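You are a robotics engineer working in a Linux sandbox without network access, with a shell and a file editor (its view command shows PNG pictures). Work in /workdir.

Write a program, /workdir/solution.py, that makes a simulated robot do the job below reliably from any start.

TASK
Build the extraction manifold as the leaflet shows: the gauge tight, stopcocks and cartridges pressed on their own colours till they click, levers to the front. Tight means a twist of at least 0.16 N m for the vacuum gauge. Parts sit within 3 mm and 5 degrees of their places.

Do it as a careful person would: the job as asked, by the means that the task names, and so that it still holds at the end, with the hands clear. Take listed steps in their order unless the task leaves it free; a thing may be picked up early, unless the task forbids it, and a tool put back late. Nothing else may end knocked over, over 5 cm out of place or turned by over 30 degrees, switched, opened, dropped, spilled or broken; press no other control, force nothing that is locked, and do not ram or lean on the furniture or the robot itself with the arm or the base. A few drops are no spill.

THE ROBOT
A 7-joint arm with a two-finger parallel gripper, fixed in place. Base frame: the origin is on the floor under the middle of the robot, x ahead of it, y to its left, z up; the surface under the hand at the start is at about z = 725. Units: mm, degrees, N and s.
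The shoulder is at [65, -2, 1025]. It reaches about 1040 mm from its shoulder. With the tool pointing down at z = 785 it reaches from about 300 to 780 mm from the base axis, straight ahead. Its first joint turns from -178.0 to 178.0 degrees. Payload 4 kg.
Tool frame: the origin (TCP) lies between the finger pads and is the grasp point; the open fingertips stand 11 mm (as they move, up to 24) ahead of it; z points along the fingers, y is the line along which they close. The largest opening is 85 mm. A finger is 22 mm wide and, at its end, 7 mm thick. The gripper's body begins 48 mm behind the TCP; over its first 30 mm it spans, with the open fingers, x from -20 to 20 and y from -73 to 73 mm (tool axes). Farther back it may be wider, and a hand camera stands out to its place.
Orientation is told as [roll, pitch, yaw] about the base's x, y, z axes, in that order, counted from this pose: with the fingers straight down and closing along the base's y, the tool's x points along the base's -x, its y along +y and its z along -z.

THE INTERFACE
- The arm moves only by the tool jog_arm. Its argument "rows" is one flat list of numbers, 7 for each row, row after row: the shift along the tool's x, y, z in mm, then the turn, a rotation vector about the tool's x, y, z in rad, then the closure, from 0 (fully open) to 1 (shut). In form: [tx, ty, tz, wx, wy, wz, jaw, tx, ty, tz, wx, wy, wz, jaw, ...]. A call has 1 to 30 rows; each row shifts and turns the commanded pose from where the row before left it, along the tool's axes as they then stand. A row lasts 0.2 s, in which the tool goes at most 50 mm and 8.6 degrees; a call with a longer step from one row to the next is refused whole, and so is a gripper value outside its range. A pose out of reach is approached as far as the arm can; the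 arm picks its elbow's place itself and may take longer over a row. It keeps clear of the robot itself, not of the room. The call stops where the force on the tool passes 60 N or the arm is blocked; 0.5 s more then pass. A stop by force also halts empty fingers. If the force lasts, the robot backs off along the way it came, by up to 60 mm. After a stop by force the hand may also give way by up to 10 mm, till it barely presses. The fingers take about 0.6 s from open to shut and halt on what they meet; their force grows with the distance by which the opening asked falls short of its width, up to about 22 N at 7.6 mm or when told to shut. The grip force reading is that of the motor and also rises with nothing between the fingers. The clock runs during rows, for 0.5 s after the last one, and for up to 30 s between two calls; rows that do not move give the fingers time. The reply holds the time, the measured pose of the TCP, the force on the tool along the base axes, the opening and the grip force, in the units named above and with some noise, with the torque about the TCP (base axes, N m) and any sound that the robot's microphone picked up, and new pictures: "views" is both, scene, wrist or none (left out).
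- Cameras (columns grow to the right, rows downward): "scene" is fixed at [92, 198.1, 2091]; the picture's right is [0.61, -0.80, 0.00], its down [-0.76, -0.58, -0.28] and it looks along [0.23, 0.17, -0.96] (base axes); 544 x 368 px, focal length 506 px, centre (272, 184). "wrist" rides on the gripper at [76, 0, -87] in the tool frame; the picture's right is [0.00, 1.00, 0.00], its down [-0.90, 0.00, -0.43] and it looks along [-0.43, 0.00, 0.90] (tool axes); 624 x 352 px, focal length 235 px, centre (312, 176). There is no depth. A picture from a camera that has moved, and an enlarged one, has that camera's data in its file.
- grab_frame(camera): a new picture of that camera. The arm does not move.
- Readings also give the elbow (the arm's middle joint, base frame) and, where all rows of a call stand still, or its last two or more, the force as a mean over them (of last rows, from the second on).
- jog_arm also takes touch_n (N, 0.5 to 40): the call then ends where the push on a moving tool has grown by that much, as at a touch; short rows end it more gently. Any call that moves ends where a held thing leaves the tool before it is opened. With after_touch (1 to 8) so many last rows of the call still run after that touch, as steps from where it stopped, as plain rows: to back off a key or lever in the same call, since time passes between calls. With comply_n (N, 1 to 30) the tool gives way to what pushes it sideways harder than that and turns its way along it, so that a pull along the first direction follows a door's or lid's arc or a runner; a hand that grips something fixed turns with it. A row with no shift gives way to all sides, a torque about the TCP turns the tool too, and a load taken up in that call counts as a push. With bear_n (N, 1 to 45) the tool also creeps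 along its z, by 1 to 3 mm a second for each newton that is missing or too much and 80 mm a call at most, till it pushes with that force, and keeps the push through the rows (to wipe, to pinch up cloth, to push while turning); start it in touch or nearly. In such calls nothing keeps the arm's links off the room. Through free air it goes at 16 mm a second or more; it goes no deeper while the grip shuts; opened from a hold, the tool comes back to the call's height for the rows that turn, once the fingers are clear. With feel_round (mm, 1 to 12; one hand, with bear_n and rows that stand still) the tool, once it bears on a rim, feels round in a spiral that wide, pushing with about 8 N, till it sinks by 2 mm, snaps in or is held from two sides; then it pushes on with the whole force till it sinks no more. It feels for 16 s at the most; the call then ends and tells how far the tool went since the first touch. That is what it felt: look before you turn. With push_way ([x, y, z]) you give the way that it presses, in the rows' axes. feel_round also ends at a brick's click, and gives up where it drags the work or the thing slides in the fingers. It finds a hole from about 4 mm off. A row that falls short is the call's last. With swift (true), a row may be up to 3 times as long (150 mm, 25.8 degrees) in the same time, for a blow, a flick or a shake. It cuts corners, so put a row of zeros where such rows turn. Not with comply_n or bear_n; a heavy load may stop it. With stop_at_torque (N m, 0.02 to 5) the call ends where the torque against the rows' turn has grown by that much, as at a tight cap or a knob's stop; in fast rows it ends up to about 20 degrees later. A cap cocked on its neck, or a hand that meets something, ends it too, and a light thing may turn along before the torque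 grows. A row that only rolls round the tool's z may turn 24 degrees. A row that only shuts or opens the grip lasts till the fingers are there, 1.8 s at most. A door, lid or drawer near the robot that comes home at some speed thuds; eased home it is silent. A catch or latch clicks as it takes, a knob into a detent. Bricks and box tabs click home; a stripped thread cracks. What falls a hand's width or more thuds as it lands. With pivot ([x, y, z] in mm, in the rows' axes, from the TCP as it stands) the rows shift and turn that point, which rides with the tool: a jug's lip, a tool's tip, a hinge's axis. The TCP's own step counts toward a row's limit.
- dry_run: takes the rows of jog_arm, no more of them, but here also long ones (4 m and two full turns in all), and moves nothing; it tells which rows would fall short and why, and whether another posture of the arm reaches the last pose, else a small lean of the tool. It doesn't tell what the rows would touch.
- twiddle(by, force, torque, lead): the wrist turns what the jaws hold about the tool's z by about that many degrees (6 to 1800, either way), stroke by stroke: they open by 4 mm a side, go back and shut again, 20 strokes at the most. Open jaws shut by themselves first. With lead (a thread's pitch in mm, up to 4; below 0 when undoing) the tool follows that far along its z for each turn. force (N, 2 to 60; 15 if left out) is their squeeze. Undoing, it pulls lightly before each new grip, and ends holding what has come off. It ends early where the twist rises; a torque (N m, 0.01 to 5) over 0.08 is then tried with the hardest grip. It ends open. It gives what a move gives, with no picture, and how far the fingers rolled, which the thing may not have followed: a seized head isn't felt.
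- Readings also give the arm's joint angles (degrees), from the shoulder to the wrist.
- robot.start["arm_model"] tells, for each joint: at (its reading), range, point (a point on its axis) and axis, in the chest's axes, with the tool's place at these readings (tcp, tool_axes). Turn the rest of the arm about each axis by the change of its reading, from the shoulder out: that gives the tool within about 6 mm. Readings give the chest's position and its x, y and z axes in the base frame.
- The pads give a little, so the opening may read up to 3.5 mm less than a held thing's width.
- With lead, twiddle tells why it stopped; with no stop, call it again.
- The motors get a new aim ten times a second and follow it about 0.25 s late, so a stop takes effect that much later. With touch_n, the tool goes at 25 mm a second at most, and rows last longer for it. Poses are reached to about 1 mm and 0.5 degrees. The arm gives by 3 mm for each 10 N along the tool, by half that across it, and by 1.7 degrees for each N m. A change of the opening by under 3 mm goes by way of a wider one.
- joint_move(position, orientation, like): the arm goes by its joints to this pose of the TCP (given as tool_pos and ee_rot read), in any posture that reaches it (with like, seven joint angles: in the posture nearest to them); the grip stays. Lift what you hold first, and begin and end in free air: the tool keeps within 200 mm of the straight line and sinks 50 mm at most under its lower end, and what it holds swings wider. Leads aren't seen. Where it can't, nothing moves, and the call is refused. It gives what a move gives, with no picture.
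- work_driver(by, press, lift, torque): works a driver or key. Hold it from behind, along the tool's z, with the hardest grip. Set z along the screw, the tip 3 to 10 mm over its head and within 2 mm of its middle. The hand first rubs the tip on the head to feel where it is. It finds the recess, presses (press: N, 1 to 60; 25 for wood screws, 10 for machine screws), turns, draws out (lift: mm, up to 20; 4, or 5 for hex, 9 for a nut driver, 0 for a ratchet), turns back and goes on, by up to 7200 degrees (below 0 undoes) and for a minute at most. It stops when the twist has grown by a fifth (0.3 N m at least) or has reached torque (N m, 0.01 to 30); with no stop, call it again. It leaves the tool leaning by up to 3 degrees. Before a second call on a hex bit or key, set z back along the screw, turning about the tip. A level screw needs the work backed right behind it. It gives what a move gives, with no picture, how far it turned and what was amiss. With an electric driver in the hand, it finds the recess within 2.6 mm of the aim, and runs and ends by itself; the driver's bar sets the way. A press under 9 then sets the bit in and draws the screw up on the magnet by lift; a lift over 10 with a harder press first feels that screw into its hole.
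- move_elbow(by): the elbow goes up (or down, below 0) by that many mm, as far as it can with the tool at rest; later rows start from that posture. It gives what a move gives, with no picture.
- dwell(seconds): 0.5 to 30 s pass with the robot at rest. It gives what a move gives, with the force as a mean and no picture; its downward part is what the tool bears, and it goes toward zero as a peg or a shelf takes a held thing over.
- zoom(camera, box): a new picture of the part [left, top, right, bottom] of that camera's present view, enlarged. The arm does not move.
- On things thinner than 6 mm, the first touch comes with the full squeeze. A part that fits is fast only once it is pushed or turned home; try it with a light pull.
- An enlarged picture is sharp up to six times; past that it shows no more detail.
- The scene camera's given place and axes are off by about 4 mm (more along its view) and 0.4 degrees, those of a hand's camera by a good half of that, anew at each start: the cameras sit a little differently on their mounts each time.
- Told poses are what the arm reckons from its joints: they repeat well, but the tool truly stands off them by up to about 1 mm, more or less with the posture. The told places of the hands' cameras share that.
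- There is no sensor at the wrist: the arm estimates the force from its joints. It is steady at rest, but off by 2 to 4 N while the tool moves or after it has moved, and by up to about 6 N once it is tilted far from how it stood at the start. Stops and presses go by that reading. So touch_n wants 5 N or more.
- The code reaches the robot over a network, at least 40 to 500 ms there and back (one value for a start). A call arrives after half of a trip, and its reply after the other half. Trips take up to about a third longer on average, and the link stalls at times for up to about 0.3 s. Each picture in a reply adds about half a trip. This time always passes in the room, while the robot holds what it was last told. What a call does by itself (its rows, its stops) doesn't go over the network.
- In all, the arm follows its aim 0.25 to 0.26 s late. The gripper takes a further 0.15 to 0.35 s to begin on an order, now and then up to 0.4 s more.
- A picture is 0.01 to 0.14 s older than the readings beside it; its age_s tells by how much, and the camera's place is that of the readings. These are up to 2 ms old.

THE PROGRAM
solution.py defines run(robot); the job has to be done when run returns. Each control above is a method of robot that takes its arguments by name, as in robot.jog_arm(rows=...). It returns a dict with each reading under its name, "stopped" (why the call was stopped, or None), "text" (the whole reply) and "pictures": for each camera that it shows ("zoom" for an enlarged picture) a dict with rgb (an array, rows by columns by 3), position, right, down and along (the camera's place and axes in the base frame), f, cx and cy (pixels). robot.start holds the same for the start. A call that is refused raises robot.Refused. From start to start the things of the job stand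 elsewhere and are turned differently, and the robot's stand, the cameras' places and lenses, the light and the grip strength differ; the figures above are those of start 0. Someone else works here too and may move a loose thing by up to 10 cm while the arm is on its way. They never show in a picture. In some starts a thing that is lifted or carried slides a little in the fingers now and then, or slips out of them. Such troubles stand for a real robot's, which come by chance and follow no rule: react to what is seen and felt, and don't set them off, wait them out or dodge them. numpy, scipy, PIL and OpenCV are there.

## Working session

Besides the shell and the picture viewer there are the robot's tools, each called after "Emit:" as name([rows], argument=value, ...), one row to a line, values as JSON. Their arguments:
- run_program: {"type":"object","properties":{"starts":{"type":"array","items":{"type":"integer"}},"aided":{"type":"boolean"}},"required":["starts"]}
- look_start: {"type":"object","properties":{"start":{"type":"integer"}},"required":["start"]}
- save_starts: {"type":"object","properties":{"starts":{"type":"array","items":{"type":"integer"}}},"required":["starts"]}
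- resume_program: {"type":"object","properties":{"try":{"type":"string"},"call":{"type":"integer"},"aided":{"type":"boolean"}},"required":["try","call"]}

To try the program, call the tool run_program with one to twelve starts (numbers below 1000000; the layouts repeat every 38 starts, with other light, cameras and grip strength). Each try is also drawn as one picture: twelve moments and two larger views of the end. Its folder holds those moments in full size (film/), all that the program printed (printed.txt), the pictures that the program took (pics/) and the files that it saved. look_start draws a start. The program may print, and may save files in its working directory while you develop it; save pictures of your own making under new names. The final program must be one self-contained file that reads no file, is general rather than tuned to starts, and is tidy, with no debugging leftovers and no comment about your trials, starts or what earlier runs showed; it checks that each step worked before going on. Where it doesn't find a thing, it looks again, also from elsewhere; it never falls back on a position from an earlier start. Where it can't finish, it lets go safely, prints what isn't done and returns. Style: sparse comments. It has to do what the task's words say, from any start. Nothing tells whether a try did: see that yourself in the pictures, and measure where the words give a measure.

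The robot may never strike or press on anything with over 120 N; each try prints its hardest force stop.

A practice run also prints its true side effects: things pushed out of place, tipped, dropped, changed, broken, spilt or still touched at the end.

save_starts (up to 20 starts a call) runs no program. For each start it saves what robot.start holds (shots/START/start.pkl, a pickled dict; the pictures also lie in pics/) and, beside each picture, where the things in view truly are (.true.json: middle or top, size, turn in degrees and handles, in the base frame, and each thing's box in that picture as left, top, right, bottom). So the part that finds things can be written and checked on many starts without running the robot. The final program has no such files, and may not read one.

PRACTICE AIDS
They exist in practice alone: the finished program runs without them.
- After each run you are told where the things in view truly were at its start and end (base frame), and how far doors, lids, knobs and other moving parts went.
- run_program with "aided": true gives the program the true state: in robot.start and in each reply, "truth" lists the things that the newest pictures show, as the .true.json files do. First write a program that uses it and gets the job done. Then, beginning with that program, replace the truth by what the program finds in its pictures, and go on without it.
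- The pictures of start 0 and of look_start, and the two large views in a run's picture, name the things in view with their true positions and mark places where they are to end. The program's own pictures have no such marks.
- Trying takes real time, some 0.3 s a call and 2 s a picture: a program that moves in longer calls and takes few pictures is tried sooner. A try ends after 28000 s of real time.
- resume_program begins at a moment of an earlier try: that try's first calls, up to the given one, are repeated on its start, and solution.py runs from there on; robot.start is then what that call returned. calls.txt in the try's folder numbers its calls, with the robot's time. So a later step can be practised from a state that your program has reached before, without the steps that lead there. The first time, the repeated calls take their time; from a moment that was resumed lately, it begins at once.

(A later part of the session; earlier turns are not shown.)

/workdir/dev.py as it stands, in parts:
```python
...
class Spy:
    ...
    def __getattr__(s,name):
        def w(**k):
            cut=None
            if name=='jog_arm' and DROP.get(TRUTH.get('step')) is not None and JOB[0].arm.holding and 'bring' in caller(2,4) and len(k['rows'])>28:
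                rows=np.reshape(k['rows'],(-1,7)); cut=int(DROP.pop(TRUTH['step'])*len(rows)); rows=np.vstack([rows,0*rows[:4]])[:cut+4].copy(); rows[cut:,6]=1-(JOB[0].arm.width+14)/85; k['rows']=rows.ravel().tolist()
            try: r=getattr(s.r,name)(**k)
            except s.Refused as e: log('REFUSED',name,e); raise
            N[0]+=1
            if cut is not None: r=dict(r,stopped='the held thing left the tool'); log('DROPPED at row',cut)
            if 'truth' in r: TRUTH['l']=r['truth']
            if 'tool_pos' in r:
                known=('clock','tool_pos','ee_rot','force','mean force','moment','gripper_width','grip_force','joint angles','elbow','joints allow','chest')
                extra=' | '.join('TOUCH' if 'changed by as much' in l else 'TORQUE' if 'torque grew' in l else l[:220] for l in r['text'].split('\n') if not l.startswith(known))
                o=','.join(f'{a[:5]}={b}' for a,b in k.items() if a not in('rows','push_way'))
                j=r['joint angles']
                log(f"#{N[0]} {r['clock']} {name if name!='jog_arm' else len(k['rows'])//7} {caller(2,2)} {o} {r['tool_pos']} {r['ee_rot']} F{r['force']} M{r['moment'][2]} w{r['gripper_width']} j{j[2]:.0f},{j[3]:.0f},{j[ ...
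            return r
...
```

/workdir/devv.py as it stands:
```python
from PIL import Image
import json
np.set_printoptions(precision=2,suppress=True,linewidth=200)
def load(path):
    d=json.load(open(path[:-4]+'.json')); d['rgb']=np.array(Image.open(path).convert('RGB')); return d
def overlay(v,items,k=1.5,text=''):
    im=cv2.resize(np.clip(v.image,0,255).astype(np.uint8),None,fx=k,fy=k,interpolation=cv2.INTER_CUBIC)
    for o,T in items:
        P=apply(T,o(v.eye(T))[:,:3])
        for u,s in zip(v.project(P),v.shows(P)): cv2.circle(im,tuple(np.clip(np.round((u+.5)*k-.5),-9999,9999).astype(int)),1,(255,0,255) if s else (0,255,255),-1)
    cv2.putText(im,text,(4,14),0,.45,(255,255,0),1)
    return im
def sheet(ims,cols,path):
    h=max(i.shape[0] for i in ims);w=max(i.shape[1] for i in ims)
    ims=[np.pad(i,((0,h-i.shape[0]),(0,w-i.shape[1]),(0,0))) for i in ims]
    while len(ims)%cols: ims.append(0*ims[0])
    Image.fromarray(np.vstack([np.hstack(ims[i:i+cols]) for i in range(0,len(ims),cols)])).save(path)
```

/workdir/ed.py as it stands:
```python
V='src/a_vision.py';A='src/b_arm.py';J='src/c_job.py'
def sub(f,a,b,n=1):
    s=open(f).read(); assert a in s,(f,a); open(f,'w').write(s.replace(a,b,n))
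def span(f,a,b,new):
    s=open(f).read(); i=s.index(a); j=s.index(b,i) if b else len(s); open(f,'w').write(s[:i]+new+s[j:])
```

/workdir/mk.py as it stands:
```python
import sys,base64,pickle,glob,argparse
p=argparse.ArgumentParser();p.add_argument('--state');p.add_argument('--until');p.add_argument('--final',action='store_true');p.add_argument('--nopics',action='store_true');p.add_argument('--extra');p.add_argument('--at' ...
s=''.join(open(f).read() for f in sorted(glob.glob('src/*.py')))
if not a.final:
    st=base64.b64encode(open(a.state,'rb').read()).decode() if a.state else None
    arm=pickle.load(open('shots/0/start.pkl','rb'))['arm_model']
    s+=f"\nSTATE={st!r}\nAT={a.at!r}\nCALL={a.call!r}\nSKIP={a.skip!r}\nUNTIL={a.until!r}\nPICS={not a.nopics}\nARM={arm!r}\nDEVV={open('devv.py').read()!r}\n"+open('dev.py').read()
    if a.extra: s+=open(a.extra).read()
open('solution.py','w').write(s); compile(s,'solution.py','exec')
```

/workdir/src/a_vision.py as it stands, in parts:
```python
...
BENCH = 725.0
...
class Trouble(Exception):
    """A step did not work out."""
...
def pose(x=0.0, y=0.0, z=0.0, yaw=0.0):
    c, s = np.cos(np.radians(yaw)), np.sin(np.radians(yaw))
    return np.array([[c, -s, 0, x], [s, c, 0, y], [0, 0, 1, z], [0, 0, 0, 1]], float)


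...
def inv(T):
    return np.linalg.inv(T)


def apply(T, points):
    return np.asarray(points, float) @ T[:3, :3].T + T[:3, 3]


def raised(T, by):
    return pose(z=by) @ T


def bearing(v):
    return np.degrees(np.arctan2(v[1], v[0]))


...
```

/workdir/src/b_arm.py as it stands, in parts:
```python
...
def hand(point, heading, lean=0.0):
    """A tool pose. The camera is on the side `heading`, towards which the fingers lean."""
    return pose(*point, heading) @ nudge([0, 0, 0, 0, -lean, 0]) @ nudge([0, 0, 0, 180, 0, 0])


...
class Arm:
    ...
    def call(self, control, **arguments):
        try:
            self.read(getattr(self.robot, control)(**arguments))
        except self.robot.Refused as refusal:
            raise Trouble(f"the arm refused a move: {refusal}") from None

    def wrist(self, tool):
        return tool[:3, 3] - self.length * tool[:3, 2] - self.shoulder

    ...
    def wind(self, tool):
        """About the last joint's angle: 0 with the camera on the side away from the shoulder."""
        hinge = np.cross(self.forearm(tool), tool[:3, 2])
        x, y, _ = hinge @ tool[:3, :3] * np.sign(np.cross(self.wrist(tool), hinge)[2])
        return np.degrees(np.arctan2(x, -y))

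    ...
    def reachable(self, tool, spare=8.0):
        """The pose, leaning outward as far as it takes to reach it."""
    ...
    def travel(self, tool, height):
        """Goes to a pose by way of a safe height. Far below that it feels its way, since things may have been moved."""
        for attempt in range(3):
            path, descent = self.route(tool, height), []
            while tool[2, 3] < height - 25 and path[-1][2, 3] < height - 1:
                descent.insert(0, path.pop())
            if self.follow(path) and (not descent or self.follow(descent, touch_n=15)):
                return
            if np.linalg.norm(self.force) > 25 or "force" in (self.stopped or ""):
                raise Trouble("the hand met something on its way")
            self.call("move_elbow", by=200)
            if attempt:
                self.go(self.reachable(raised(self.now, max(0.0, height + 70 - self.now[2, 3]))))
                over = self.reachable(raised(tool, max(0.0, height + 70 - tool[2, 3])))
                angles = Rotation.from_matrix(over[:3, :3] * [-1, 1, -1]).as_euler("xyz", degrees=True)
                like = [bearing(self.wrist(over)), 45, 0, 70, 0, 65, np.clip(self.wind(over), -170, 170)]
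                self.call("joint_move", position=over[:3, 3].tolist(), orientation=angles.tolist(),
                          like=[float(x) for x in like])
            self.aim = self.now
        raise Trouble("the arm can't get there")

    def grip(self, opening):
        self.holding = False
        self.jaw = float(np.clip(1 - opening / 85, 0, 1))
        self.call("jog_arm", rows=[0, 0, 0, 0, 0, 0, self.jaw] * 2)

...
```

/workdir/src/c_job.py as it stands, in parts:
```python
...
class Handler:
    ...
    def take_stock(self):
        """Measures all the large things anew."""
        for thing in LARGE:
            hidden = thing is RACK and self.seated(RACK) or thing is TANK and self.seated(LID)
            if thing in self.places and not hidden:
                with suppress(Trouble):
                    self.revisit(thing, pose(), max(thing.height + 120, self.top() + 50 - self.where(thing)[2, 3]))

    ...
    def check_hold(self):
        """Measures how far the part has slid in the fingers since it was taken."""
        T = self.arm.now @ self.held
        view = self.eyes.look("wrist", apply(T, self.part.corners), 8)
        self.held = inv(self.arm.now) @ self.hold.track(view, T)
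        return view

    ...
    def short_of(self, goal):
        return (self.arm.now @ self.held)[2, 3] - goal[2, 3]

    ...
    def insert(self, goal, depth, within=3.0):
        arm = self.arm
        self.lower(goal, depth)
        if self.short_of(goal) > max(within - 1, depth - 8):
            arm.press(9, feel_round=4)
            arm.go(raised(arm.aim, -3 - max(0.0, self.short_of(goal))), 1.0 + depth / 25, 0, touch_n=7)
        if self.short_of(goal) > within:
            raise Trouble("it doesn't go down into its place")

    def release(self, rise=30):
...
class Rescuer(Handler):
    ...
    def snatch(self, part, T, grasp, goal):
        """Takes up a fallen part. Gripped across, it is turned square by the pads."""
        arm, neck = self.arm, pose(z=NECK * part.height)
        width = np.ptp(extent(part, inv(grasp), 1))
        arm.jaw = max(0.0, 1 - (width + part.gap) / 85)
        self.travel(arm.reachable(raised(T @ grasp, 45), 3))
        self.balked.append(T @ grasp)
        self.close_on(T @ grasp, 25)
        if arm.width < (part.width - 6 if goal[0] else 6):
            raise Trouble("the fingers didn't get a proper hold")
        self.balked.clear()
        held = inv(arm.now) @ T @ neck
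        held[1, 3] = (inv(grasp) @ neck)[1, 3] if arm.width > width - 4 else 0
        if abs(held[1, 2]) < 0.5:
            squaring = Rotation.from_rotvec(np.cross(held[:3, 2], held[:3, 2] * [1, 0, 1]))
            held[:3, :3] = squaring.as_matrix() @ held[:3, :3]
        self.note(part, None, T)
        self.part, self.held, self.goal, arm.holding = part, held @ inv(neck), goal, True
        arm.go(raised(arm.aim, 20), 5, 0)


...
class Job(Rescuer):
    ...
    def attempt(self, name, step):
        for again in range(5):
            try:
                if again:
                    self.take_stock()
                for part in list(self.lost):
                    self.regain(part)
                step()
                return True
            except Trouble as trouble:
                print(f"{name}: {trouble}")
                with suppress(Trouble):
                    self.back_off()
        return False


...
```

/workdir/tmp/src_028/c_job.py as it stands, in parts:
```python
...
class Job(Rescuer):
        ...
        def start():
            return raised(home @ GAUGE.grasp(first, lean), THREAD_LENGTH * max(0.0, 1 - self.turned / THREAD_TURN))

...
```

View /workdir/tmp/m.png

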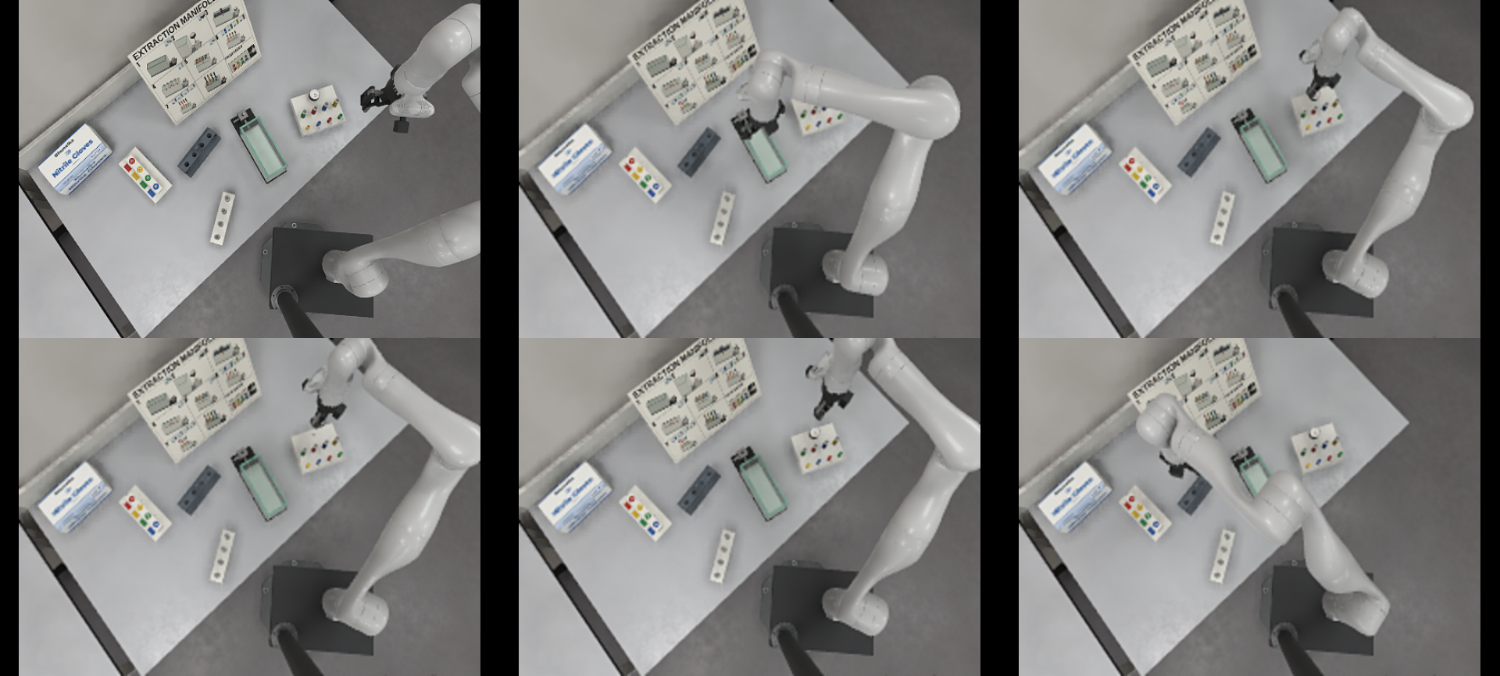

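```bash
cd /workdir && python3 - <<'E'
import pickle,os,numpy as np
for n in sorted(map(int,os.listdir('shots'))):
    s=pickle.load(open(f'shots/{n}/start.pkl','rb')); j=s['joint angles']; p=s['arm_model']['point'][0]
    out=np.degrees(np.arctan2(s['tool_pos'][1]-p[1],s['tool_pos'][0]-p[0]))
    if j[1]<5 or abs(j[0]-out)>60: print(n,j,round(out),s['tool_pos'])
E
python3 - <<'E'
from ed import *
span(A,"                over = self.reachable(raised(tool, max(0.0, height + 70 - tool[2, 3])))","    def grip(self",'''                self.change_posture(self.reachable(raised(tool, max(0.0, height + 70 - tool[2, 3]))))
            self.aim = self.now
        raise Trouble("the arm can't get there")

    def change_posture(self, tool):
        """Goes to a pose by the joints, ending with the elbow up."""
        angles = Rotation.from_matrix(tool[:3, :3] * [-1, 1, -1]).as_euler("xyz", degrees=True)
        like = np.array([bearing(self.wrist(tool)), 45, 0, 70, 0, 65, np.clip(self.wind(tool), -170, 170)])
        self.call("joint_move", position=tool[:3, 3].tolist(), orientation=angles.tolist(), like=like.tolist())
        self.aim = self.now

    def unwind(self):
        """Where the first joint has turned far from the way that the arm points, sets that right high in free air."""
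        out = bearing(self.wrist(self.now))
        if abs(self.joints[0] - out) > 90:
            tool = hand(apply(pose(*self.shoulder[:2], 0, out), (430, 0, BENCH + 350)), out)
            with suppress(Trouble):
                self.travel(tool, tool[2, 3])
                self.change_posture(tool)

''')
sub(J,'''            try:
                if again:
                    self.take_stock()
''','''            try:
                self.arm.unwind()
                if again:
                    self.take_stock()
''')
sub(J,'''        if self.short_of(goal) > within:
            raise Trouble("it doesn't go down into its place")
''','''        if self.short_of(goal) > within and self.hold:
            self.check_hold()
        if self.short_of(goal) > within:
            raise Trouble("it doesn't go down into its place")
''')
sub(J,"        self.part, self.held, self.goal, arm.holding = part, held @ inv(neck), goal, True","        self.part, self.held, self.goal, self.hold, arm.holding = part, held @ inv(neck), goal, None, True")
sub('dev.py',"j{j[2]:.0f},{j[3]:.0f},{j[6]:.0f}","j{j[2]:.0f},{j[3]:.0f},{j[6]:.0f} s{j[0]:.0f},{j[1]:.0f}")
E
python3 mk.py --until rack
```

```text
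34 [122.2, -42.8, 80.5, 89.4, 42.5, 96.7, 141.1] -5 [459.2, -32.6, 1070.3]
```

Emit:
run_program(starts=[34,35], aided=true)

```text
start 34: the program ran to its end; ended at 213 s after 102 calls; force stops 0; side effects: none; picture: runs/046_start34/film.png
truly, at the start (base frame, mm): vacuum tank middle [437.0, 292.0, 771.0], turned 35.0 degrees; grey tube rack middle [396.0, 508.0, 760.0], turned -34.0 degrees; collection tube middle [116.0, 411.0, 763.0], turned -11.0 degrees; collection tube middle [240.0, 388.0, 763.0], turned -11.0 degrees; manifold lid middle [302.0, 694.0, 739.0], turned -129.0 degrees; red stopcock middle [530.0, 34.0, 762.0], turned -52.0 degrees; red cartridge middle [562.0, 94.0, 763.0], turned -67.0 degrees; yellow stopcock middle [497.0, 114.0, 762.0], turned -87.0 degrees; yellow cartridge middle [594.0, 17.0, 763.0], turned -67.0 degrees; green stopcock middle [547.0, -6.0, 762.0], turned -37.0 degrees; green cartridge middle [546.0, 133.0, 763.0], turned -67.0 degrees; blue stopcock middle [513.0, 75.0, 762.0], turned -77.0 degrees; blue cartridge middle [578.0, 55.0, 763.0], turned -67.0 degrees; vacuum gauge middle [620.0, 96.0, 760.0], turned -67.0 degrees; white fittings stand middle [574.0, 76.0, 739.0], turned -67.0 degrees
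truly, at the end (base frame, mm): vacuum tank middle [438.0, 292.0, 771.0], turned 35.0 degrees; grey tube rack middle [411.0, 272.0, 773.0], turned 35.0 degrees; collection tube middle [116.0, 411.0, 763.0], turned -11.0 degrees; collection tube middle [240.0, 388.0, 763.0], turned -11.0 degrees; manifold lid middle [302.0, 694.0, 739.0], turned -129.0 degrees; red stopcock middle [530.0, 34.0, 762.0], turned -52.0 degrees; red cartridge middle [562.0, 94.0, 763.0], turned -67.0 degrees; yellow stopcock middle [497.0, 114.0, 762.0], turned -87.0 degrees; yellow cartridge middle [594.0, 17.0, 763.0], turned -67.0 degrees; green stopcock middle [547.0, -6.0, 762.0], turned -37.0 degrees; green cartridge middle [546.0, 133.0, 763.0], turned -67.0 degrees; blue stopcock middle [513.0, 75.0, 762.0], turned -77.0 degrees; blue cartridge middle [578.0, 55.0, 763.0], turned -67.0 degrees; vacuum gauge middle [530.0, 356.0, 774.0], turned 56.0 degrees; white fittings stand middle [574.0, 76.0, 739.0], turned -67.0 degrees; white tube stand middle [178.0, 399.0, 738.0], turned -11.0 degrees
The manifold is built.

start 35: the program ran to its end; ended at 274 s after 142 calls; force stops 0; side effects: none; picture: runs/046_start35/film.png
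truly, at the start (base frame, mm): vacuum tank middle [286.0, 409.0, 771.0], turned -94.0 degrees; grey tube rack middle [57.0, 565.0, 760.0], turned 117.0 degrees; collection tube middle [91.0, 679.0, 763.0], turned -47.0 degrees; collection tube middle [120.0, 648.0, 763.0], turned -47.0 degrees; collection tube middle [148.0, 618.0, 763.0], turned -47.0 degrees; collection tube middle [177.0, 587.0, 763.0], turned -47.0 degrees; manifold lid middle [183.0, 723.0, 739.0], turned 139.0 degrees; red stopcock middle [617.0, 154.0, 762.0], turned -9.0 degrees; red cartridge middle [598.0, 219.0, 763.0], turned -24.0 degrees; yellow stopcock middle [537.0, 188.0, 762.0], turned -44.0 degrees; yellow cartridge middle [675.0, 185.0, 763.0], turned -24.0 degrees; green stopcock middle [657.0, 137.0, 762.0], turned 6.0 degrees; green cartridge middle [560.0, 236.0, 763.0], turned -24.0 degrees; blue stopcock middle [576.0, 171.0, 762.0], turned -34.0 degrees; blue cartridge middle [637.0, 202.0, 763.0], turned -24.0 degrees; vacuum gauge middle [639.0, 260.0, 760.0], turned -24.0 degrees
truly, at the end (base frame, mm): vacuum tank middle [286.0, 410.0, 771.0], turned -95.0 degrees; grey tube rack middle [289.0, 443.0, 773.0], turned 85.0 degrees; collection tube middle [91.0, 679.0, 763.0], turned -47.0 degrees; collection tube middle [120.0, 648.0, 763.0], turned -47.0 degrees; collection tube middle [148.0, 618.0, 763.0], turned -47.0 degrees; collection tube middle [177.0, 587.0, 763.0], turned -47.0 degrees; manifold lid middle [183.0, 723.0, 739.0], turned 139.0 degrees; vacuum gauge middle [276.0, 297.0, 774.0], turned 70.0 degrees; white tube stand middle [134.0, 633.0, 738.0], turned -47.0 degrees; leaflet middle [527.0, 750.0, 858.0], turned -47.0 degrees
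gauge: it slipped out of the fingers
The manifold is built.
```

```bash
cd /workdir && cp tmp/final_043.py solution.py; d=$(ls -d runs/*_start35 | tail -1); sed -n '/=== rack/,$p' $d/log.txt | tail -14 | cut -c1-200; d=$(ls -d runs/*_start34 | tail -1); echo; grep -E "^#|!!!|REFUSED" $d/log.txt | head -6 | sed 's/posit.*like/like/' | cut -c1-250
```

```text
#131 256.5 13 travel<travel [289.6,443.1,928.5] [-0.1,-0.1,-4.6] F[0.1,0.3,-1.1] M0.15 w15.8 j-22,85,102 s49,34
fit68 tank sight<bring s0.85 d[0.3 -0.6 0.4 0. 0. -0.4] -> [288.1 442. 725.1 -94.8 0. ]
#133 258.1 3 bring_large<fit_rack [288.9,442.3,911.4] [0.0,-0.1,-5.1] F[-0.1,1.5,-0.2] M0.2 w15.8 j-22,87,100 s49,35
fit69 carried track<check_hold s0.75 d[0. 0. 0. 0. 0.2 0. ] -> [288.4 442.1 898. 174.9 0.4]
HOLD rack tilt 0.1 err [0.4 0. 0.6] yaw 0.1 true tilt 0
#135 259.4 1 lower<insert [288.6,442.4,899.4] [0.0,-0.1,-5.1] F[0.7,0.5,-0.3] M0.11 w15.8 j-22,88,100 s49,36
#136 261.1 5 align<lower [288.7,442.7,894.4] [-0.1,-0.1,-5.1] F[0.2,2.6,0.0] M0.16 w15.8 j-22,88,100 s49,36
#137 267.4 26 lower<insert touch=7 [289.2,442.9,811.3] [0.0,0.0,-5.1] F[0.2,0.4,1.2] M0.32 w15.8 j-18,93,98 s51,43 >> TOUCH
#138 268.9 2 grip<release [289.2,442.9,811.3] [0.0,0.0,-5.1] F[0.7,0.8,1.3] M0.27 w29.9 j-18,93,98 s51,43
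#139 270.4 4 release<fit_rack [288.2,442.8,837.2] [0.1,-0.1,-5.1] F[0.8,1.2,-0.2] M0.1 w29.9 j-19,92,99 s50,40
#140 271.9 4 release<fit_rack [288.5,442.3,877.2] [0.0,0.0,-5.1] F[2.4,1.5,0.3] M-0.01 w29.9 j-21,90,100 s50,37
fit70 rack_deck stands<expect s0.88 d[0.7 -0.5 -0.1 0. 0. -0.1] -> [288.7 442.7 738. 85.1 0. ]
#142 274.2 6 travel<travel [288.3,442.6,945.0] [0.0,0.0,-5.1] F[0.2,-1.0,-0.2] M0.02 w29.9 j-23,84,101 s49,33
END real 340

#1 6.3 28 travel<unwind [488.7,-35.1,1075.0] [0.2,0.0,175.5] F[0.7,0.4,0.9] M0.02 w85.2 j133,83,-12 s140,-20
#2 14.3 joint_move change_posture<unwind like=[-4.702279957779355,45.0,0.0,70.0,0.0,65.0,-5.166655562125089e-15] [488.5,-34.7,1075.5] [-0.1,-0.1,175.5] F[-0.2,0.5,1.2] M-0.06 w85.2 j-26,81,-7 s-23,18
#9 23.6 14 travel<travel [441.6,291.8,938.4] [-0.1,0.2,102.4] F[-1.1,-0.3,0.2] M-0.2 w85.2 j26,90,-103 s54,30
#12 28.9 19 travel<travel [432.1,288.2,937.4] [0.1,0.2,-142.7] F[0.8,0.5,1.0] M0.03 w85.2 j-3,91,-2 s35,28
#15 34.0 19 travel<travel [430.7,287.1,937.6] [0.0,0.0,-27.3] F[0.7,-0.1,0.2] M-0.05 w85.2 j-31,91,100 s18,31
#18 37.7 11 travel<travel [581.8,78.8,924.0] [0.1,0.2,-71.6] F[-1.0,1.5,1.6] M-0.04 w85.2 j-18,80,91 s-2,37
```

```bash
cd /workdir && python3 mk.py
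```

```text
(no output)
```

Emit:
run_program(starts=[685,686,688,689,691,692,694,695,697,698,700,701], aided=true)

```text
start 685: the program ran to its end; ended at 758 s after 415 calls; force stops 0; side effects: none; picture: runs/047_start685/film.png
truly, at the start (base frame, mm): vacuum tank middle [318.0, 547.0, 771.0], turned 134.0 degrees; grey tube rack middle [197.0, 361.0, 760.0], turned 147.0 degrees; collection tube middle [77.0, 624.0, 763.0], turned -48.0 degrees; collection tube middle [106.0, 593.0, 763.0], turned -48.0 degrees; collection tube middle [134.0, 562.0, 763.0], turned -48.0 degrees; collection tube middle [162.0, 531.0, 763.0], turned -48.0 degrees; manifold lid middle [193.0, 777.0, 739.0], turned 64.0 degrees; red stopcock middle [494.0, 120.0, 762.0], turned -22.0 degrees; red cartridge middle [491.0, 188.0, 763.0], turned -37.0 degrees; yellow stopcock middle [425.0, 172.0, 762.0], turned -57.0 degrees; yellow cartridge middle [558.0, 138.0, 763.0], turned -37.0 degrees; green stopcock middle [529.0, 95.0, 762.0], turned -7.0 degrees; green cartridge middle [458.0, 213.0, 763.0], turned -37.0 degrees; blue stopcock middle [459.0, 146.0, 762.0], turned -47.0 degrees; blue cartridge middle [525.0, 163.0, 763.0], turned -37.0 degrees; vacuum gauge middle [541.0, 219.0, 760.0], turned -37.0 degrees
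truly, at the end (base frame, mm): vacuum tank middle [318.0, 547.0, 771.0], turned 134.0 degrees; grey tube rack middle [342.0, 524.0, 773.0], turned 134.0 degrees; manifold lid middle [342.0, 524.0, 826.0], turned 134.0 degrees; red stopcock middle [389.0, 481.0, 849.0], turned 133.0 degrees; red cartridge middle [386.0, 478.0, 893.0], turned -20.0 degrees; yellow stopcock middle [360.0, 512.0, 849.0], turned 134.0 degrees; yellow cartridge middle [357.0, 509.0, 893.0], turned 16.0 degrees; green stopcock middle [331.0, 542.0, 849.0], turned 133.0 degrees; green cartridge middle [327.0, 539.0, 893.0], turned -20.0 degrees; blue stopcock middle [302.0, 572.0, 849.0], turned 134.0 degrees; blue cartridge middle [298.0, 569.0, 893.0], turned 19.0 degrees; vacuum gauge middle [240.0, 629.0, 774.0], turned 94.0 degrees; leaflet middle [536.0, 657.0, 858.0], turned -58.0 degrees; white tube stand middle [120.0, 577.0, 738.0], turned -47.0 degrees
The manifold is built.

start 686: the program ran to its end; ended at 677 s after 421 calls; force stops 0; side effects: none; picture: runs/047_start686/film.png
truly, at the start (base frame, mm): vacuum tank middle [348.0, 455.0, 771.0], turned 124.0 degrees; grey tube rack middle [29.0, 613.0, 760.0], turned -43.0 degrees; collection tube middle [104.0, 668.0, 763.0], turned -42.0 degrees; collection tube middle [135.0, 640.0, 763.0], turned -42.0 degrees; collection tube middle [166.0, 611.0, 763.0], turned -42.0 degrees; collection tube middle [198.0, 583.0, 763.0], turned -42.0 degrees; manifold lid middle [195.0, 793.0, 739.0], turned -116.0 degrees; red stopcock middle [506.0, 211.0, 762.0], turned -18.0 degrees; red cartridge middle [498.0, 279.0, 763.0], turned -33.0 degrees; yellow stopcock middle [433.0, 259.0, 762.0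], turned -53.0 degrees; yellow cartridge middle [569.0, 233.0, 763.0], turned -33.0 degrees; green stopcock middle [542.0, 188.0, 762.0], turned -3.0 degrees; green cartridge middle [463.0, 302.0, 763.0], turned -33.0 degrees; blue stopcock middle [469.0, 235.0, 762.0], turned -43.0 degrees; blue cartridge middle [533.0, 256.0, 763.0], turned -33.0 degrees; vacuum gauge middle [545.0, 313.0, 760.0], turned -33.0 degrees
truly, at the end (base frame, mm): vacuum tank middle [348.0, 455.0, 771.0], turned 124.0 degrees; grey tube rack middle [367.0, 429.0, 773.0], turned -56.0 degrees; manifold lid middle [366.0, 428.0, 826.0], turned 124.0 degrees; red stopcock middle [405.0, 379.0, 849.0], turned 124.0 degrees; red cartridge middle [401.0, 376.0, 893.0], turned -32.0 degrees; yellow stopcock middle [381.0, 413.0, 849.0], turned 124.0 degrees; yellow cartridge middle [377.0, 411.0, 893.0], turned 11.0 degrees; green stopcock middle [358.0, 448.0, 849.0], turned 124.0 degrees; green cartridge middle [354.0, 445.0, 893.0], turned -34.0 degrees; blue stopcock middle [334.0, 483.0, 849.0], turned 124.0 degrees; blue cartridge middle [330.0, 480.0, 893.0], turned 11.0 degrees; vacuum gauge middle [284.0, 549.0, 774.0], turned 86.0 degrees; white tube stand middle [151.0, 625.0, 738.0], turned -42.0 degrees; leaflet middle [562.0, 722.0, 858.0], turned -46.0 degrees; white fittings stand middle [518.0, 271.0, 739.0], turned -33.0 degrees
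The manifold is built.

start 688: the program ran to its end; ended at 712 s after 436 calls; force stops 0; side effects: none; picture: runs/047_start688/film.png
truly, at the start (base frame, mm): vacuum tank middle [362.0, 492.0, 771.0], turned -170.0 degrees; grey tube rack middle [-4.0, 659.0, 760.0], turned -51.0 degrees; collection tube middle [87.0, 736.0, 763.0], turned -54.0 degrees; collection tube middle [112.0, 702.0, 763.0], turned -54.0 degrees; collection tube middle [136.0, 667.0, 763.0], turned -54.0 degrees; collection tube middle [160.0, 633.0, 763.0], turned -54.0 degrees; manifold lid middle [269.0, 796.0, 739.0], turned -73.0 degrees; red stopcock middle [556.0, 264.0, 762.0], turned -27.0 degrees; red cartridge middle [559.0, 332.0, 763.0], turned -42.0 degrees; yellow stopcock middle [491.0, 322.0, 762.0], turned -62.0 degrees; yellow cartridge middle [621.0, 276.0, 763.0], turned -42.0 degrees; green stopcock middle [589.0, 236.0, 762.0], turned -12.0 degrees; green cartridge middle [527.0, 360.0, 763.0], turned -42.0 degrees; blue stopcock middle [523.0, 293.0, 762.0], turned -52.0 degrees; blue cartridge middle [590.0, 304.0, 763.0], turned -42.0 degrees; vacuum gauge middle [610.0, 359.0, 760.0], turned -42.0 degrees
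truly, at the end (base frame, mm): vacuum tank middle [362.0, 492.0, 771.0], turned -170.0 degrees; grey tube rack middle [396.0, 499.0, 773.0], turned -170.0 degrees; manifold lid middle [395.0, 498.0, 826.0], turned -170.0 degrees; red stopcock middle [456.0, 514.0, 849.0], turned -170.0 degrees; red cartridge middle [457.0, 509.0, 893.0], turned -15.0 degrees; yellow stopcock middle [415.0, 506.0, 849.0], turned -170.0 degrees; yellow cartridge middle [416.0, 502.0, 893.0], turned -15.0 degrees; green stopcock middle [374.0, 499.0, 849.0], turned -169.0 degrees; green cartridge middle [374.0, 494.0, 893.0], turned -14.0 degrees; blue stopcock middle [332.0, 491.0, 849.0], turned -170.0 degrees; blue cartridge middle [333.0, 487.0, 893.0], turned -15.0 degrees; vacuum gauge middle [251.0, 472.0, 774.0], turned 88.0 degrees; white tube stand middle [124.0, 684.0, 738.0], turned -54.0 degrees; white fittings stand middle [577.0, 321.0, 739.0], turned -42.0 degrees; leaflet middle [666.0, 623.0, 858.0], turned -39.0 degrees
The manifold is built.

start 689: the program ran to its end; ended at 775 s after 432 calls; force stops 0; side effects: none; picture: runs/047_start689/film.png
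truly, at the start (base frame, mm): vacuum tank middle [368.0, 447.0, 771.0], turned -21.0 degrees; grey tube rack middle [17.0, 647.0, 760.0], turned -65.0 degrees; collection tube middle [104.0, 706.0, 763.0], turned -47.0 degrees; collection tube middle [132.0, 676.0, 763.0], turned -47.0 degrees; collection tube middle [161.0, 645.0, 763.0], turned -47.0 degrees; collection tube middle [190.0, 614.0, 763.0], turned -47.0 degrees; manifold lid middle [257.0, 703.0, 739.0], turned -31.0 degrees; red stopcock middle [663.0, 246.0, 762.0], turned -9.0 degrees; red cartridge middle [645.0, 311.0, 763.0], turned -24.0 degrees; yellow stopcock middle [584.0, 281.0, 762.0], turned -44.0 degrees; yellow cartridge middle [721.0, 278.0, 763.0], turned -24.0 degrees; green stopcock middle [703.0, 229.0, 762.0], turned 6.0 degrees; green cartridge middle [606.0, 328.0, 763.0], turned -24.0 degrees; blue stopcock middle [623.0, 264.0, 762.0], turned -34.0 degrees; blue cartridge middle [683.0, 294.0, 763.0], turned -24.0 degrees; vacuum gauge middle [686.0, 352.0, 760.0], turned -24.0 degrees
truly, at the end (base frame, mm): vacuum tank middle [368.0, 446.0, 771.0], turned -21.0 degrees; grey tube rack middle [338.0, 459.0, 773.0], turned -21.0 degrees; manifold lid middle [336.0, 458.0, 826.0], turned -21.0 degrees; red stopcock middle [276.0, 476.0, 849.0], turned -21.0 degrees; red cartridge middle [278.0, 480.0, 893.0], turned 4.0 degrees; yellow stopcock middle [315.0, 461.0, 849.0], turned -22.0 degrees; yellow cartridge middle [317.0, 465.0, 893.0], turned 4.0 degrees; green stopcock middle [354.0, 446.0, 849.0], turned -20.0 degrees; green cartridge middle [356.0, 451.0, 893.0], turned 3.0 degrees; blue stopcock middle [394.0, 431.0, 849.0], turned -21.0 degrees; blue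 cartridge middle [395.0, 435.0, 893.0], turned 5.0 degrees; vacuum gauge middle [474.0, 406.0, 774.0], turned 64.0 degrees; leaflet middle [659.0, 649.0, 858.0], turned -48.0 degrees; white fittings stand middle [665.0, 307.0, 739.0], turned -24.0 degrees; white tube stand middle [147.0, 660.0, 738.0], turned -47.0 degrees
The manifold is built.

start 691: the program ran to its end; ended at 728 s after 419 calls; force stops 0; side effects: none; picture: runs/047_start691/film.png
truly, at the start (base frame, mm): vacuum tank middle [414.0, 436.0, 771.0], turned -82.0 degrees; grey tube rack middle [100.0, 491.0, 760.0], turned -36.0 degrees; collection tube middle [112.0, 605.0, 763.0], turned -46.0 degrees; collection tube middle [141.0, 575.0, 763.0], turned -46.0 degrees; collection tube middle [171.0, 545.0, 763.0], turned -46.0 degrees; collection tube middle [200.0, 515.0, 763.0], turned -46.0 degrees; manifold lid middle [281.0, 716.0, 739.0], turned -129.0 degrees; red stopcock middle [573.0, 160.0, 762.0], turned -10.0 degrees; red cartridge middle [556.0, 226.0, 763.0], turned -25.0 degrees; yellow stopcock middle [495.0, 196.0, 762.0], turned -45.0 degrees; yellow cartridge middle [633.0, 190.0, 763.0], turned -25.0 degrees; green stopcock middle [613.0, 142.0, 762.0], turned 5.0 degrees; green cartridge middle [518.0, 243.0, 763.0], turned -25.0 degrees; blue stopcock middle [533.0, 178.0, 762.0], turned -35.0 degrees; blue cartridge middle [594.0, 208.0, 763.0], turned -25.0 degrees; vacuum gauge middle [598.0, 266.0, 760.0], turned -25.0 degrees
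truly, at the end (base frame, mm): vacuum tank middle [414.0, 437.0, 771.0], turned -82.0 degrees; grey tube rack middle [410.0, 470.0, 773.0], turned -82.0 degrees; manifold lid middle [408.0, 470.0, 826.0], turned -82.0 degrees; red stopcock middle [395.0, 531.0, 849.0], turned -82.0 degrees; red cartridge middle [400.0, 532.0, 893.0], turned 8.0 degrees; yellow stopcock middle [401.0, 490.0, 849.0], turned -82.0 degrees; yellow cartridge middle [405.0, 490.0, 893.0], turned 8.0 degrees; green stopcock middle [406.0, 448.0, 849.0], turned -82.0 degrees; green cartridge middle [411.0, 449.0, 893.0], turned 8.0 degrees; blue stopcock middle [412.0, 407.0, 849.0], turned -82.0 degrees; blue cartridge middle [417.0, 407.0, 893.0], turned 8.0 degrees; vacuum gauge middle [429.0, 325.0, 774.0], turned 61.0 degrees; white fittings stand middle [577.0, 220.0, 739.0], turned -25.0 degrees; leaflet middle [698.0, 577.0, 858.0], turned -53.0 degrees; white tube stand middle [156.0, 560.0, 738.0], turned -45.0 degrees
The manifold is built.

start 692: the program ran to its end; ended at 823 s after 476 calls; force stops 0; side effects: none; picture: runs/047_start692/film.png
truly, at the start (base frame, mm): vacuum tank middle [443.0, 480.0, 771.0], turned 42.0 degrees; grey tube rack middle [57.0, 698.0, 760.0], turned 146.0 degrees; collection tube middle [231.0, 615.0, 763.0], turned -38.0 degrees; collection tube middle [264.0, 589.0, 763.0], turned -38.0 degrees; collection tube middle [297.0, 563.0, 763.0], turned -38.0 degrees; collection tube middle [330.0, 537.0, 763.0], turned -38.0 degrees; manifold lid middle [271.0, 800.0, 739.0], turned -11.0 degrees; red stopcock middle [490.0, 140.0, 762.0], turned -32.0 degrees; red cartridge middle [500.0, 207.0, 763.0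], turned -47.0 degrees; yellow stopcock middle [432.0, 204.0, 762.0], turned -67.0 degrees; yellow cartridge middle [557.0, 146.0, 763.0], turned -47.0 degrees; green stopcock middle [520.0, 109.0, 762.0], turned -17.0 degrees; green cartridge middle [471.0, 238.0, 763.0], turned -47.0 degrees; blue stopcock middle [460.0, 172.0, 762.0], turned -57.0 degrees; blue cartridge middle [528.0, 177.0, 763.0], turned -47.0 degrees; vacuum gauge middle [554.0, 229.0, 760.0], turned -47.0 degrees
truly, at the end (base frame, mm): vacuum tank middle [443.0, 480.0, 771.0], turned 42.0 degrees; grey tube rack middle [419.0, 457.0, 773.0], turned 42.0 degrees; manifold lid middle [420.0, 458.0, 826.0], turned 42.0 degrees; red stopcock middle [376.0, 412.0, 849.0], turned 43.0 degrees; red cartridge middle [373.0, 415.0, 893.0], turned -19.0 degrees; yellow stopcock middle [407.0, 440.0, 849.0], turned 42.0 degrees; yellow cartridge middle [404.0, 444.0, 893.0], turned -20.0 degrees; green stopcock middle [438.0, 468.0, 849.0], turned 42.0 degrees; green cartridge middle [435.0, 472.0, 893.0], turned -19.0 degrees; blue stopcock middle [470.0, 496.0, 849.0], turned 43.0 degrees; blue cartridge middle [466.0, 500.0, 893.0], turned -19.0 degrees; vacuum gauge middle [527.0, 556.0, 774.0], turned -2.0 degrees; leaflet middle [662.0, 650.0, 858.0], turned -39.0 degrees; white tube stand middle [280.0, 576.0, 738.0], turned -38.0 degrees; white fittings stand middle [516.0, 195.0, 739.0], turned -47.0 degrees
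The manifold is built.

start 694: the program ran to its end; ended at 789 s after 444 calls; force stops 0; side effects: none; picture: runs/047_start694/film.png
truly, at the start (base frame, mm): vacuum tank middle [340.0, 320.0, 771.0], turned 96.0 degrees; grey tube rack middle [43.0, 484.0, 760.0], turned 155.0 degrees; collection tube middle [154.0, 573.0, 763.0], turned -60.0 degrees; collection tube middle [175.0, 537.0, 763.0], turned -60.0 degrees; collection tube middle [195.0, 500.0, 763.0], turned -60.0 degrees; collection tube middle [216.0, 464.0, 763.0], turned -60.0 degrees; manifold lid middle [271.0, 692.0, 739.0], turned -30.0 degrees; red stopcock middle [606.0, 193.0, 762.0], turned -23.0 degrees; red cartridge middle [605.0, 261.0, 763.0], turned -38.0 degrees; yellow stopcock middle [538.0, 247.0, 762.0], turned -58.0 degrees; yellow cartridge middle [671.0, 209.0, 763.0], turned -38.0 degrees; green stopcock middle [640.0, 167.0, 762.0], turned -8.0 degrees; green cartridge middle [572.0, 287.0, 763.0], turned -38.0 degrees; blue stopcock middle [572.0, 220.0, 762.0], turned -48.0 degrees; blue cartridge middle [638.0, 235.0, 763.0], turned -38.0 degrees; vacuum gauge middle [655.0, 290.0, 760.0], turned -38.0 degrees
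truly, at the end (base frame, mm): vacuum tank middle [340.0, 321.0, 771.0], turned 96.0 degrees; manifold lid middle [344.0, 288.0, 826.0], turned 96.0 degrees; red stopcock middle [356.0, 226.0, 849.0], turned 96.0 degrees; red cartridge middle [351.0, 226.0, 893.0], turned -21.0 degrees; yellow stopcock middle [351.0, 268.0, 849.0], turned 97.0 degrees; yellow cartridge middle [347.0, 267.0, 893.0], turned -22.0 degrees; green stopcock middle [347.0, 310.0, 849.0], turned 97.0 degrees; green cartridge middle [342.0, 309.0, 893.0], turned -21.0 degrees; blue stopcock middle [342.0, 351.0, 849.0], turned 96.0 degrees; blue cartridge middle [337.0, 351.0, 893.0], turned -22.0 degrees; vacuum gauge middle [328.0, 433.0, 774.0], turned 78.0 degrees; white tube stand middle [185.0, 518.0, 738.0], turned -61.0 degrees; white fittings stand middle [624.0, 251.0, 739.0], turned -38.0 degrees; leaflet middle [628.0, 618.0, 858.0], turned -45.0 degrees
The manifold is built.

start 695: the program ran to its end; ended at 881 s after 480 calls; force stops 0; side effects: none; picture: runs/047_start695/film.png
truly, at the start (base frame, mm): vacuum tank middle [639.0, 161.0, 771.0], turned -9.0 degrees; grey tube rack middle [832.0, 240.0, 760.0], turned -92.0 degrees; collection tube middle [552.0, 458.0, 763.0], turned -88.0 degrees; collection tube middle [553.0, 416.0, 763.0], turned -88.0 degrees; collection tube middle [554.0, 374.0, 763.0], turned -88.0 degrees; collection tube middle [556.0, 332.0, 763.0], turned -88.0 degrees; manifold lid middle [762.0, 504.0, 739.0], turned -53.0 degrees; red stopcock middle [588.0, -229.0, 762.0], turned -58.0 degrees; red cartridge middle [626.0, -173.0, 763.0], turned -73.0 degrees; yellow stopcock middle [564.0, -146.0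, 762.0], turned -93.0 degrees; yellow cartridge middle [650.0, -253.0, 763.0], turned -73.0 degrees; green stopcock middle [601.0, -271.0, 762.0], turned -43.0 degrees; green cartridge middle [614.0, -133.0, 763.0], turned -73.0 degrees; blue stopcock middle [576.0, -187.0, 762.0], turned -83.0 degrees; blue cartridge middle [638.0, -213.0, 763.0], turned -73.0 degrees; vacuum gauge middle [684.0, -178.0, 760.0], turned -73.0 degrees
truly, at the end (base frame, mm): vacuum tank middle [639.0, 161.0, 771.0], turned -9.0 degrees; manifold lid middle [607.0, 166.0, 826.0], turned -9.0 degrees; red stopcock middle [544.0, 171.0, 849.0], turned -9.0 degrees; red cartridge middle [545.0, 176.0, 893.0], turned -37.0 degrees; yellow stopcock middle [585.0, 165.0, 849.0], turned -9.0 degrees; yellow cartridge middle [586.0, 169.0, 893.0], turned -38.0 degrees; green stopcock middle [627.0, 158.0, 849.0], turned -9.0 degrees; green cartridge middle [628.0, 163.0, 893.0], turned -38.0 degrees; blue stopcock middle [668.0, 152.0, 849.0], turned -9.0 degrees; blue cartridge middle [669.0, 157.0, 893.0], turned -38.0 degrees; vacuum gauge middle [751.0, 144.0, 774.0], turned 36.0 degrees; white tube stand middle [553.0, 395.0, 738.0], turned -88.0 degrees; leaflet middle [987.0, 73.0, 858.0], turned -89.0 degrees; white fittings stand middle [636.0, -192.0, 739.0], turned -73.0 degrees
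The manifold is built.

start 697: the program ran to its end; ended at 642 s after 420 calls; force stops 0; side effects: none; picture: runs/047_start697/film.png
truly, at the start (base frame, mm): vacuum tank middle [231.0, 436.0, 771.0], turned -171.0 degrees; grey tube rack middle [-24.0, 532.0, 760.0], turned -40.0 degrees; collection tube middle [89.0, 691.0, 763.0], turned -65.0 degrees; collection tube middle [106.0, 652.0, 763.0], turned -65.0 degrees; collection tube middle [123.0, 614.0, 763.0], turned -65.0 degrees; collection tube middle [141.0, 576.0, 763.0], turned -65.0 degrees; manifold lid middle [231.0, 829.0, 739.0], turned -146.0 degrees; red stopcock middle [423.0, 261.0, 762.0], turned -56.0 degrees; red cartridge middle [459.0, 319.0, 763.0], turned -71.0 degrees; yellow stopcock middle [395.0, 343.0, 762.0], turned -91.0 degrees; yellow cartridge middle [486.0, 240.0, 763.0], turned -71.0 degrees; green stopcock middle [438.0, 221.0, 762.0], turned -41.0 degrees; green cartridge middle [445.0, 359.0, 763.0], turned -71.0 degrees; blue stopcock middle [409.0, 303.0, 762.0], turned -81.0 degrees; blue cartridge middle [473.0, 280.0, 763.0], turned -71.0 degrees; vacuum gauge middle [517.0, 317.0, 760.0], turned -71.0 degrees
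truly, at the end (base frame, mm): vacuum tank middle [231.0, 436.0, 771.0], turned -171.0 degrees; grey tube rack middle [264.0, 442.0, 773.0], turned 9.0 degrees; manifold lid middle [264.0, 441.0, 826.0], turned -171.0 degrees; red stopcock middle [325.0, 455.0, 849.0], turned -171.0 degrees; red cartridge middle [326.0, 450.0, 893.0], turned -52.0 degrees; yellow stopcock middle [284.0, 449.0, 849.0], turned -172.0 degrees; yellow cartridge middle [285.0, 444.0, 893.0], turned -52.0 degrees; green stopcock middle [242.0, 442.0, 849.0], turned -171.0 degrees; green cartridge middle [243.0, 438.0, 893.0], turned -52.0 degrees; blue stopcock middle [201.0, 436.0, 849.0], turned -172.0 degrees; blue cartridge middle [202.0, 432.0, 893.0], turned -15.0 degrees; vacuum gauge middle [119.0, 420.0, 774.0], turned -18.0 degrees; white tube stand middle [115.0, 633.0, 738.0], turned -66.0 degrees; white fittings stand middle [469.0, 301.0, 739.0], turned -71.0 degrees; leaflet middle [553.0, 641.0, 858.0], turned -34.0 degrees
The manifold is built.

start 698: the program ran to its end; ended at 631 s after 407 calls; force stops 0; side effects: none; picture: runs/047_start698/film.png
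truly, at the start (base frame, mm): vacuum tank middle [316.0, 339.0, 771.0], turned 48.0 degrees; grey tube rack middle [107.0, 446.0, 760.0], turned 139.0 degrees; collection tube middle [51.0, 621.0, 763.0], turned -45.0 degrees; collection tube middle [80.0, 591.0, 763.0], turned -45.0 degrees; collection tube middle [110.0, 561.0, 763.0], turned -45.0 degrees; collection tube middle [140.0, 532.0, 763.0], turned -45.0 degrees; manifold lid middle [245.0, 626.0, 739.0], turned -176.0 degrees; red stopcock middle [453.0, 203.0, 762.0], turned -35.0 degrees; red cartridge middle [466.0, 270.0, 763.0], turned -50.0 degrees; yellow stopcock middle [398.0, 270.0, 762.0], turned -70.0 degrees; yellow cartridge middle [520.0, 206.0, 763.0], turned -50.0 degrees; green stopcock middle [481.0, 170.0, 762.0], turned -20.0 degrees; green cartridge middle [439.0, 302.0, 763.0], turned -50.0 degrees; blue stopcock middle [425.0, 237.0, 762.0], turned -60.0 degrees; blue cartridge middle [493.0, 238.0, 763.0], turned -50.0 degrees; vacuum gauge middle [521.0, 289.0, 760.0], turned -50.0 degrees
truly, at the end (base frame, mm): vacuum tank middle [317.0, 338.0, 771.0], turned 47.0 degrees; grey tube rack middle [295.0, 313.0, 773.0], turned 47.0 degrees; manifold lid middle [295.0, 313.0, 826.0], turned 47.0 degrees; red stopcock middle [255.0, 263.0, 849.0], turned 47.0 degrees; red cartridge middle [252.0, 266.0, 893.0], turned -43.0 degrees; yellow stopcock middle [284.0, 294.0, 849.0], turned 47.0 degrees; yellow cartridge middle [280.0, 297.0, 893.0], turned -14.0 degrees; green stopcock middle [312.0, 325.0, 849.0], turned 47.0 degrees; green cartridge middle [309.0, 328.0, 893.0], turned -42.0 degrees; blue stopcock middle [341.0, 356.0, 849.0], turned 48.0 degrees; blue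 cartridge middle [337.0, 359.0, 893.0], turned -15.0 degrees; vacuum gauge middle [393.0, 421.0, 774.0], turned 71.0 degrees; white fittings stand middle [482.0, 256.0, 739.0], turned -50.0 degrees; leaflet middle [593.0, 634.0, 858.0], turned -50.0 degrees; white tube stand middle [95.0, 576.0, 738.0], turned -45.0 degrees
The manifold is built.

start 700: the program ran to its end; ended at 747 s after 410 calls; force stops 0; side effects: none; picture: runs/047_start700/film.png
truly, at the start (base frame, mm): vacuum tank middle [310.0, 424.0, 771.0], turned -121.0 degrees; grey tube rack middle [-36.0, 582.0, 760.0], turned -48.0 degrees; collection tube middle [-24.0, 771.0, 763.0], turned -71.0 degrees; collection tube middle [-10.0, 731.0, 763.0], turned -71.0 degrees; collection tube middle [3.0, 692.0, 763.0], turned -71.0 degrees; collection tube middle [17.0, 652.0, 763.0], turned -71.0 degrees; manifold lid middle [176.0, 569.0, 739.0], turned 107.0 degrees; red stopcock middle [427.0, 223.0, 762.0], turned -48.0 degrees; red cartridge middle [454.0, 285.0, 763.0], turned -63.0 degrees; yellow stopcock middle [387.0, 300.0, 762.0], turned -83.0 degrees; yellow cartridge middle [492.0, 210.0, 763.0], turned -63.0 degrees; green stopcock middle [447.0, 185.0, 762.0], turned -33.0 degrees; green cartridge middle [435.0, 323.0, 763.0], turned -63.0 degrees; blue stopcock middle [407.0, 262.0, 762.0], turned -73.0 degrees; blue cartridge middle [473.0, 248.0, 763.0], turned -63.0 degrees; vacuum gauge middle [511.0, 291.0, 760.0], turned -63.0 degrees
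truly, at the end (base frame, mm): vacuum tank middle [310.0, 424.0, 771.0], turned -121.0 degrees; grey tube rack middle [326.0, 452.0, 773.0], turned -121.0 degrees; manifold lid middle [327.0, 452.0, 826.0], turned -121.0 degrees; red stopcock middle [355.0, 509.0, 849.0], turned -121.0 degrees; red cartridge middle [359.0, 506.0, 893.0], turned -31.0 degrees; yellow stopcock middle [333.0, 473.0, 849.0], turned -121.0 degrees; yellow cartridge middle [337.0, 470.0, 893.0], turned -31.0 degrees; green stopcock middle [312.0, 437.0, 849.0], turned -121.0 degrees; green cartridge middle [316.0, 434.0, 893.0], turned -31.0 degrees; blue stopcock middle [290.0, 401.0, 849.0], turned -121.0 degrees; blue cartridge middle [294.0, 399.0, 893.0], turned -31.0 degrees; vacuum gauge middle [252.0, 326.0, 774.0], turned 80.0 degrees; white fittings stand middle [467.0, 268.0, 739.0], turned -63.0 degrees; leaflet middle [398.0, 723.0, 858.0], turned -46.0 degrees
The manifold is built.

start 701: the program ran to its end; ended at 961 s after 459 calls; force stops 0; side effects: none; picture: runs/047_start701/film.png
truly, at the start (base frame, mm): vacuum tank middle [609.0, 185.0, 771.0], turned 70.0 degrees; grey tube rack middle [475.0, 489.0, 760.0], turned -102.0 degrees; collection tube middle [571.0, 551.0, 763.0], turned -86.0 degrees; collection tube middle [574.0, 509.0, 763.0], turned -86.0 degrees; collection tube middle [577.0, 467.0, 763.0], turned -86.0 degrees; collection tube middle [580.0, 425.0, 763.0], turned -86.0 degrees; manifold lid middle [745.0, 522.0, 739.0], turned -39.0 degrees; red stopcock middle [495.0, -134.0, 762.0], turned -86.0 degrees; red cartridge middle [555.0, -102.0, 763.0], turned -101.0 degrees; yellow stopcock middle [512.0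, -49.0, 762.0], turned -121.0 degrees; yellow cartridge middle [539.0, -184.0, 763.0], turned -101.0 degrees; green stopcock middle [487.0, -177.0, 762.0], turned -71.0 degrees; green cartridge middle [563.0, -61.0, 763.0], turned -101.0 degrees; blue stopcock middle [503.0, -91.0, 762.0], turned -111.0 degrees; blue cartridge middle [547.0, -143.0, 763.0], turned -101.0 degrees; vacuum gauge middle [604.0, -133.0, 760.0], turned -101.0 degrees
truly, at the end (base frame, mm): vacuum tank middle [609.0, 185.0, 771.0], turned 70.0 degrees; grey tube rack middle [599.0, 154.0, 773.0], turned -110.0 degrees; manifold lid middle [598.0, 153.0, 826.0], turned 70.0 degrees; red stopcock middle [581.0, 93.0, 849.0], turned 72.0 degrees; red cartridge middle [576.0, 94.0, 893.0], turned -84.0 degrees; yellow stopcock middle [595.0, 132.0, 849.0], turned 70.0 degrees; yellow cartridge middle [591.0, 134.0, 893.0], turned -84.0 degrees; green stopcock middle [610.0, 171.0, 849.0], turned 70.0 degrees; green cartridge middle [605.0, 173.0, 893.0], turned -85.0 degrees; blue stopcock middle [624.0, 211.0, 849.0], turned 70.0 degrees; blue cartridge middle [620.0, 213.0, 893.0], turned -45.0 degrees; vacuum gauge middle [648.0, 291.0, 774.0], turned 46.0 degrees; white tube stand middle [575.0, 488.0, 738.0], turned -86.0 degrees; leaflet middle [964.0, 173.0, 858.0], turned -88.0 degrees; white fittings stand middle [554.0, -123.0, 739.0], turned -101.0 degrees
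The manifold is built.
```

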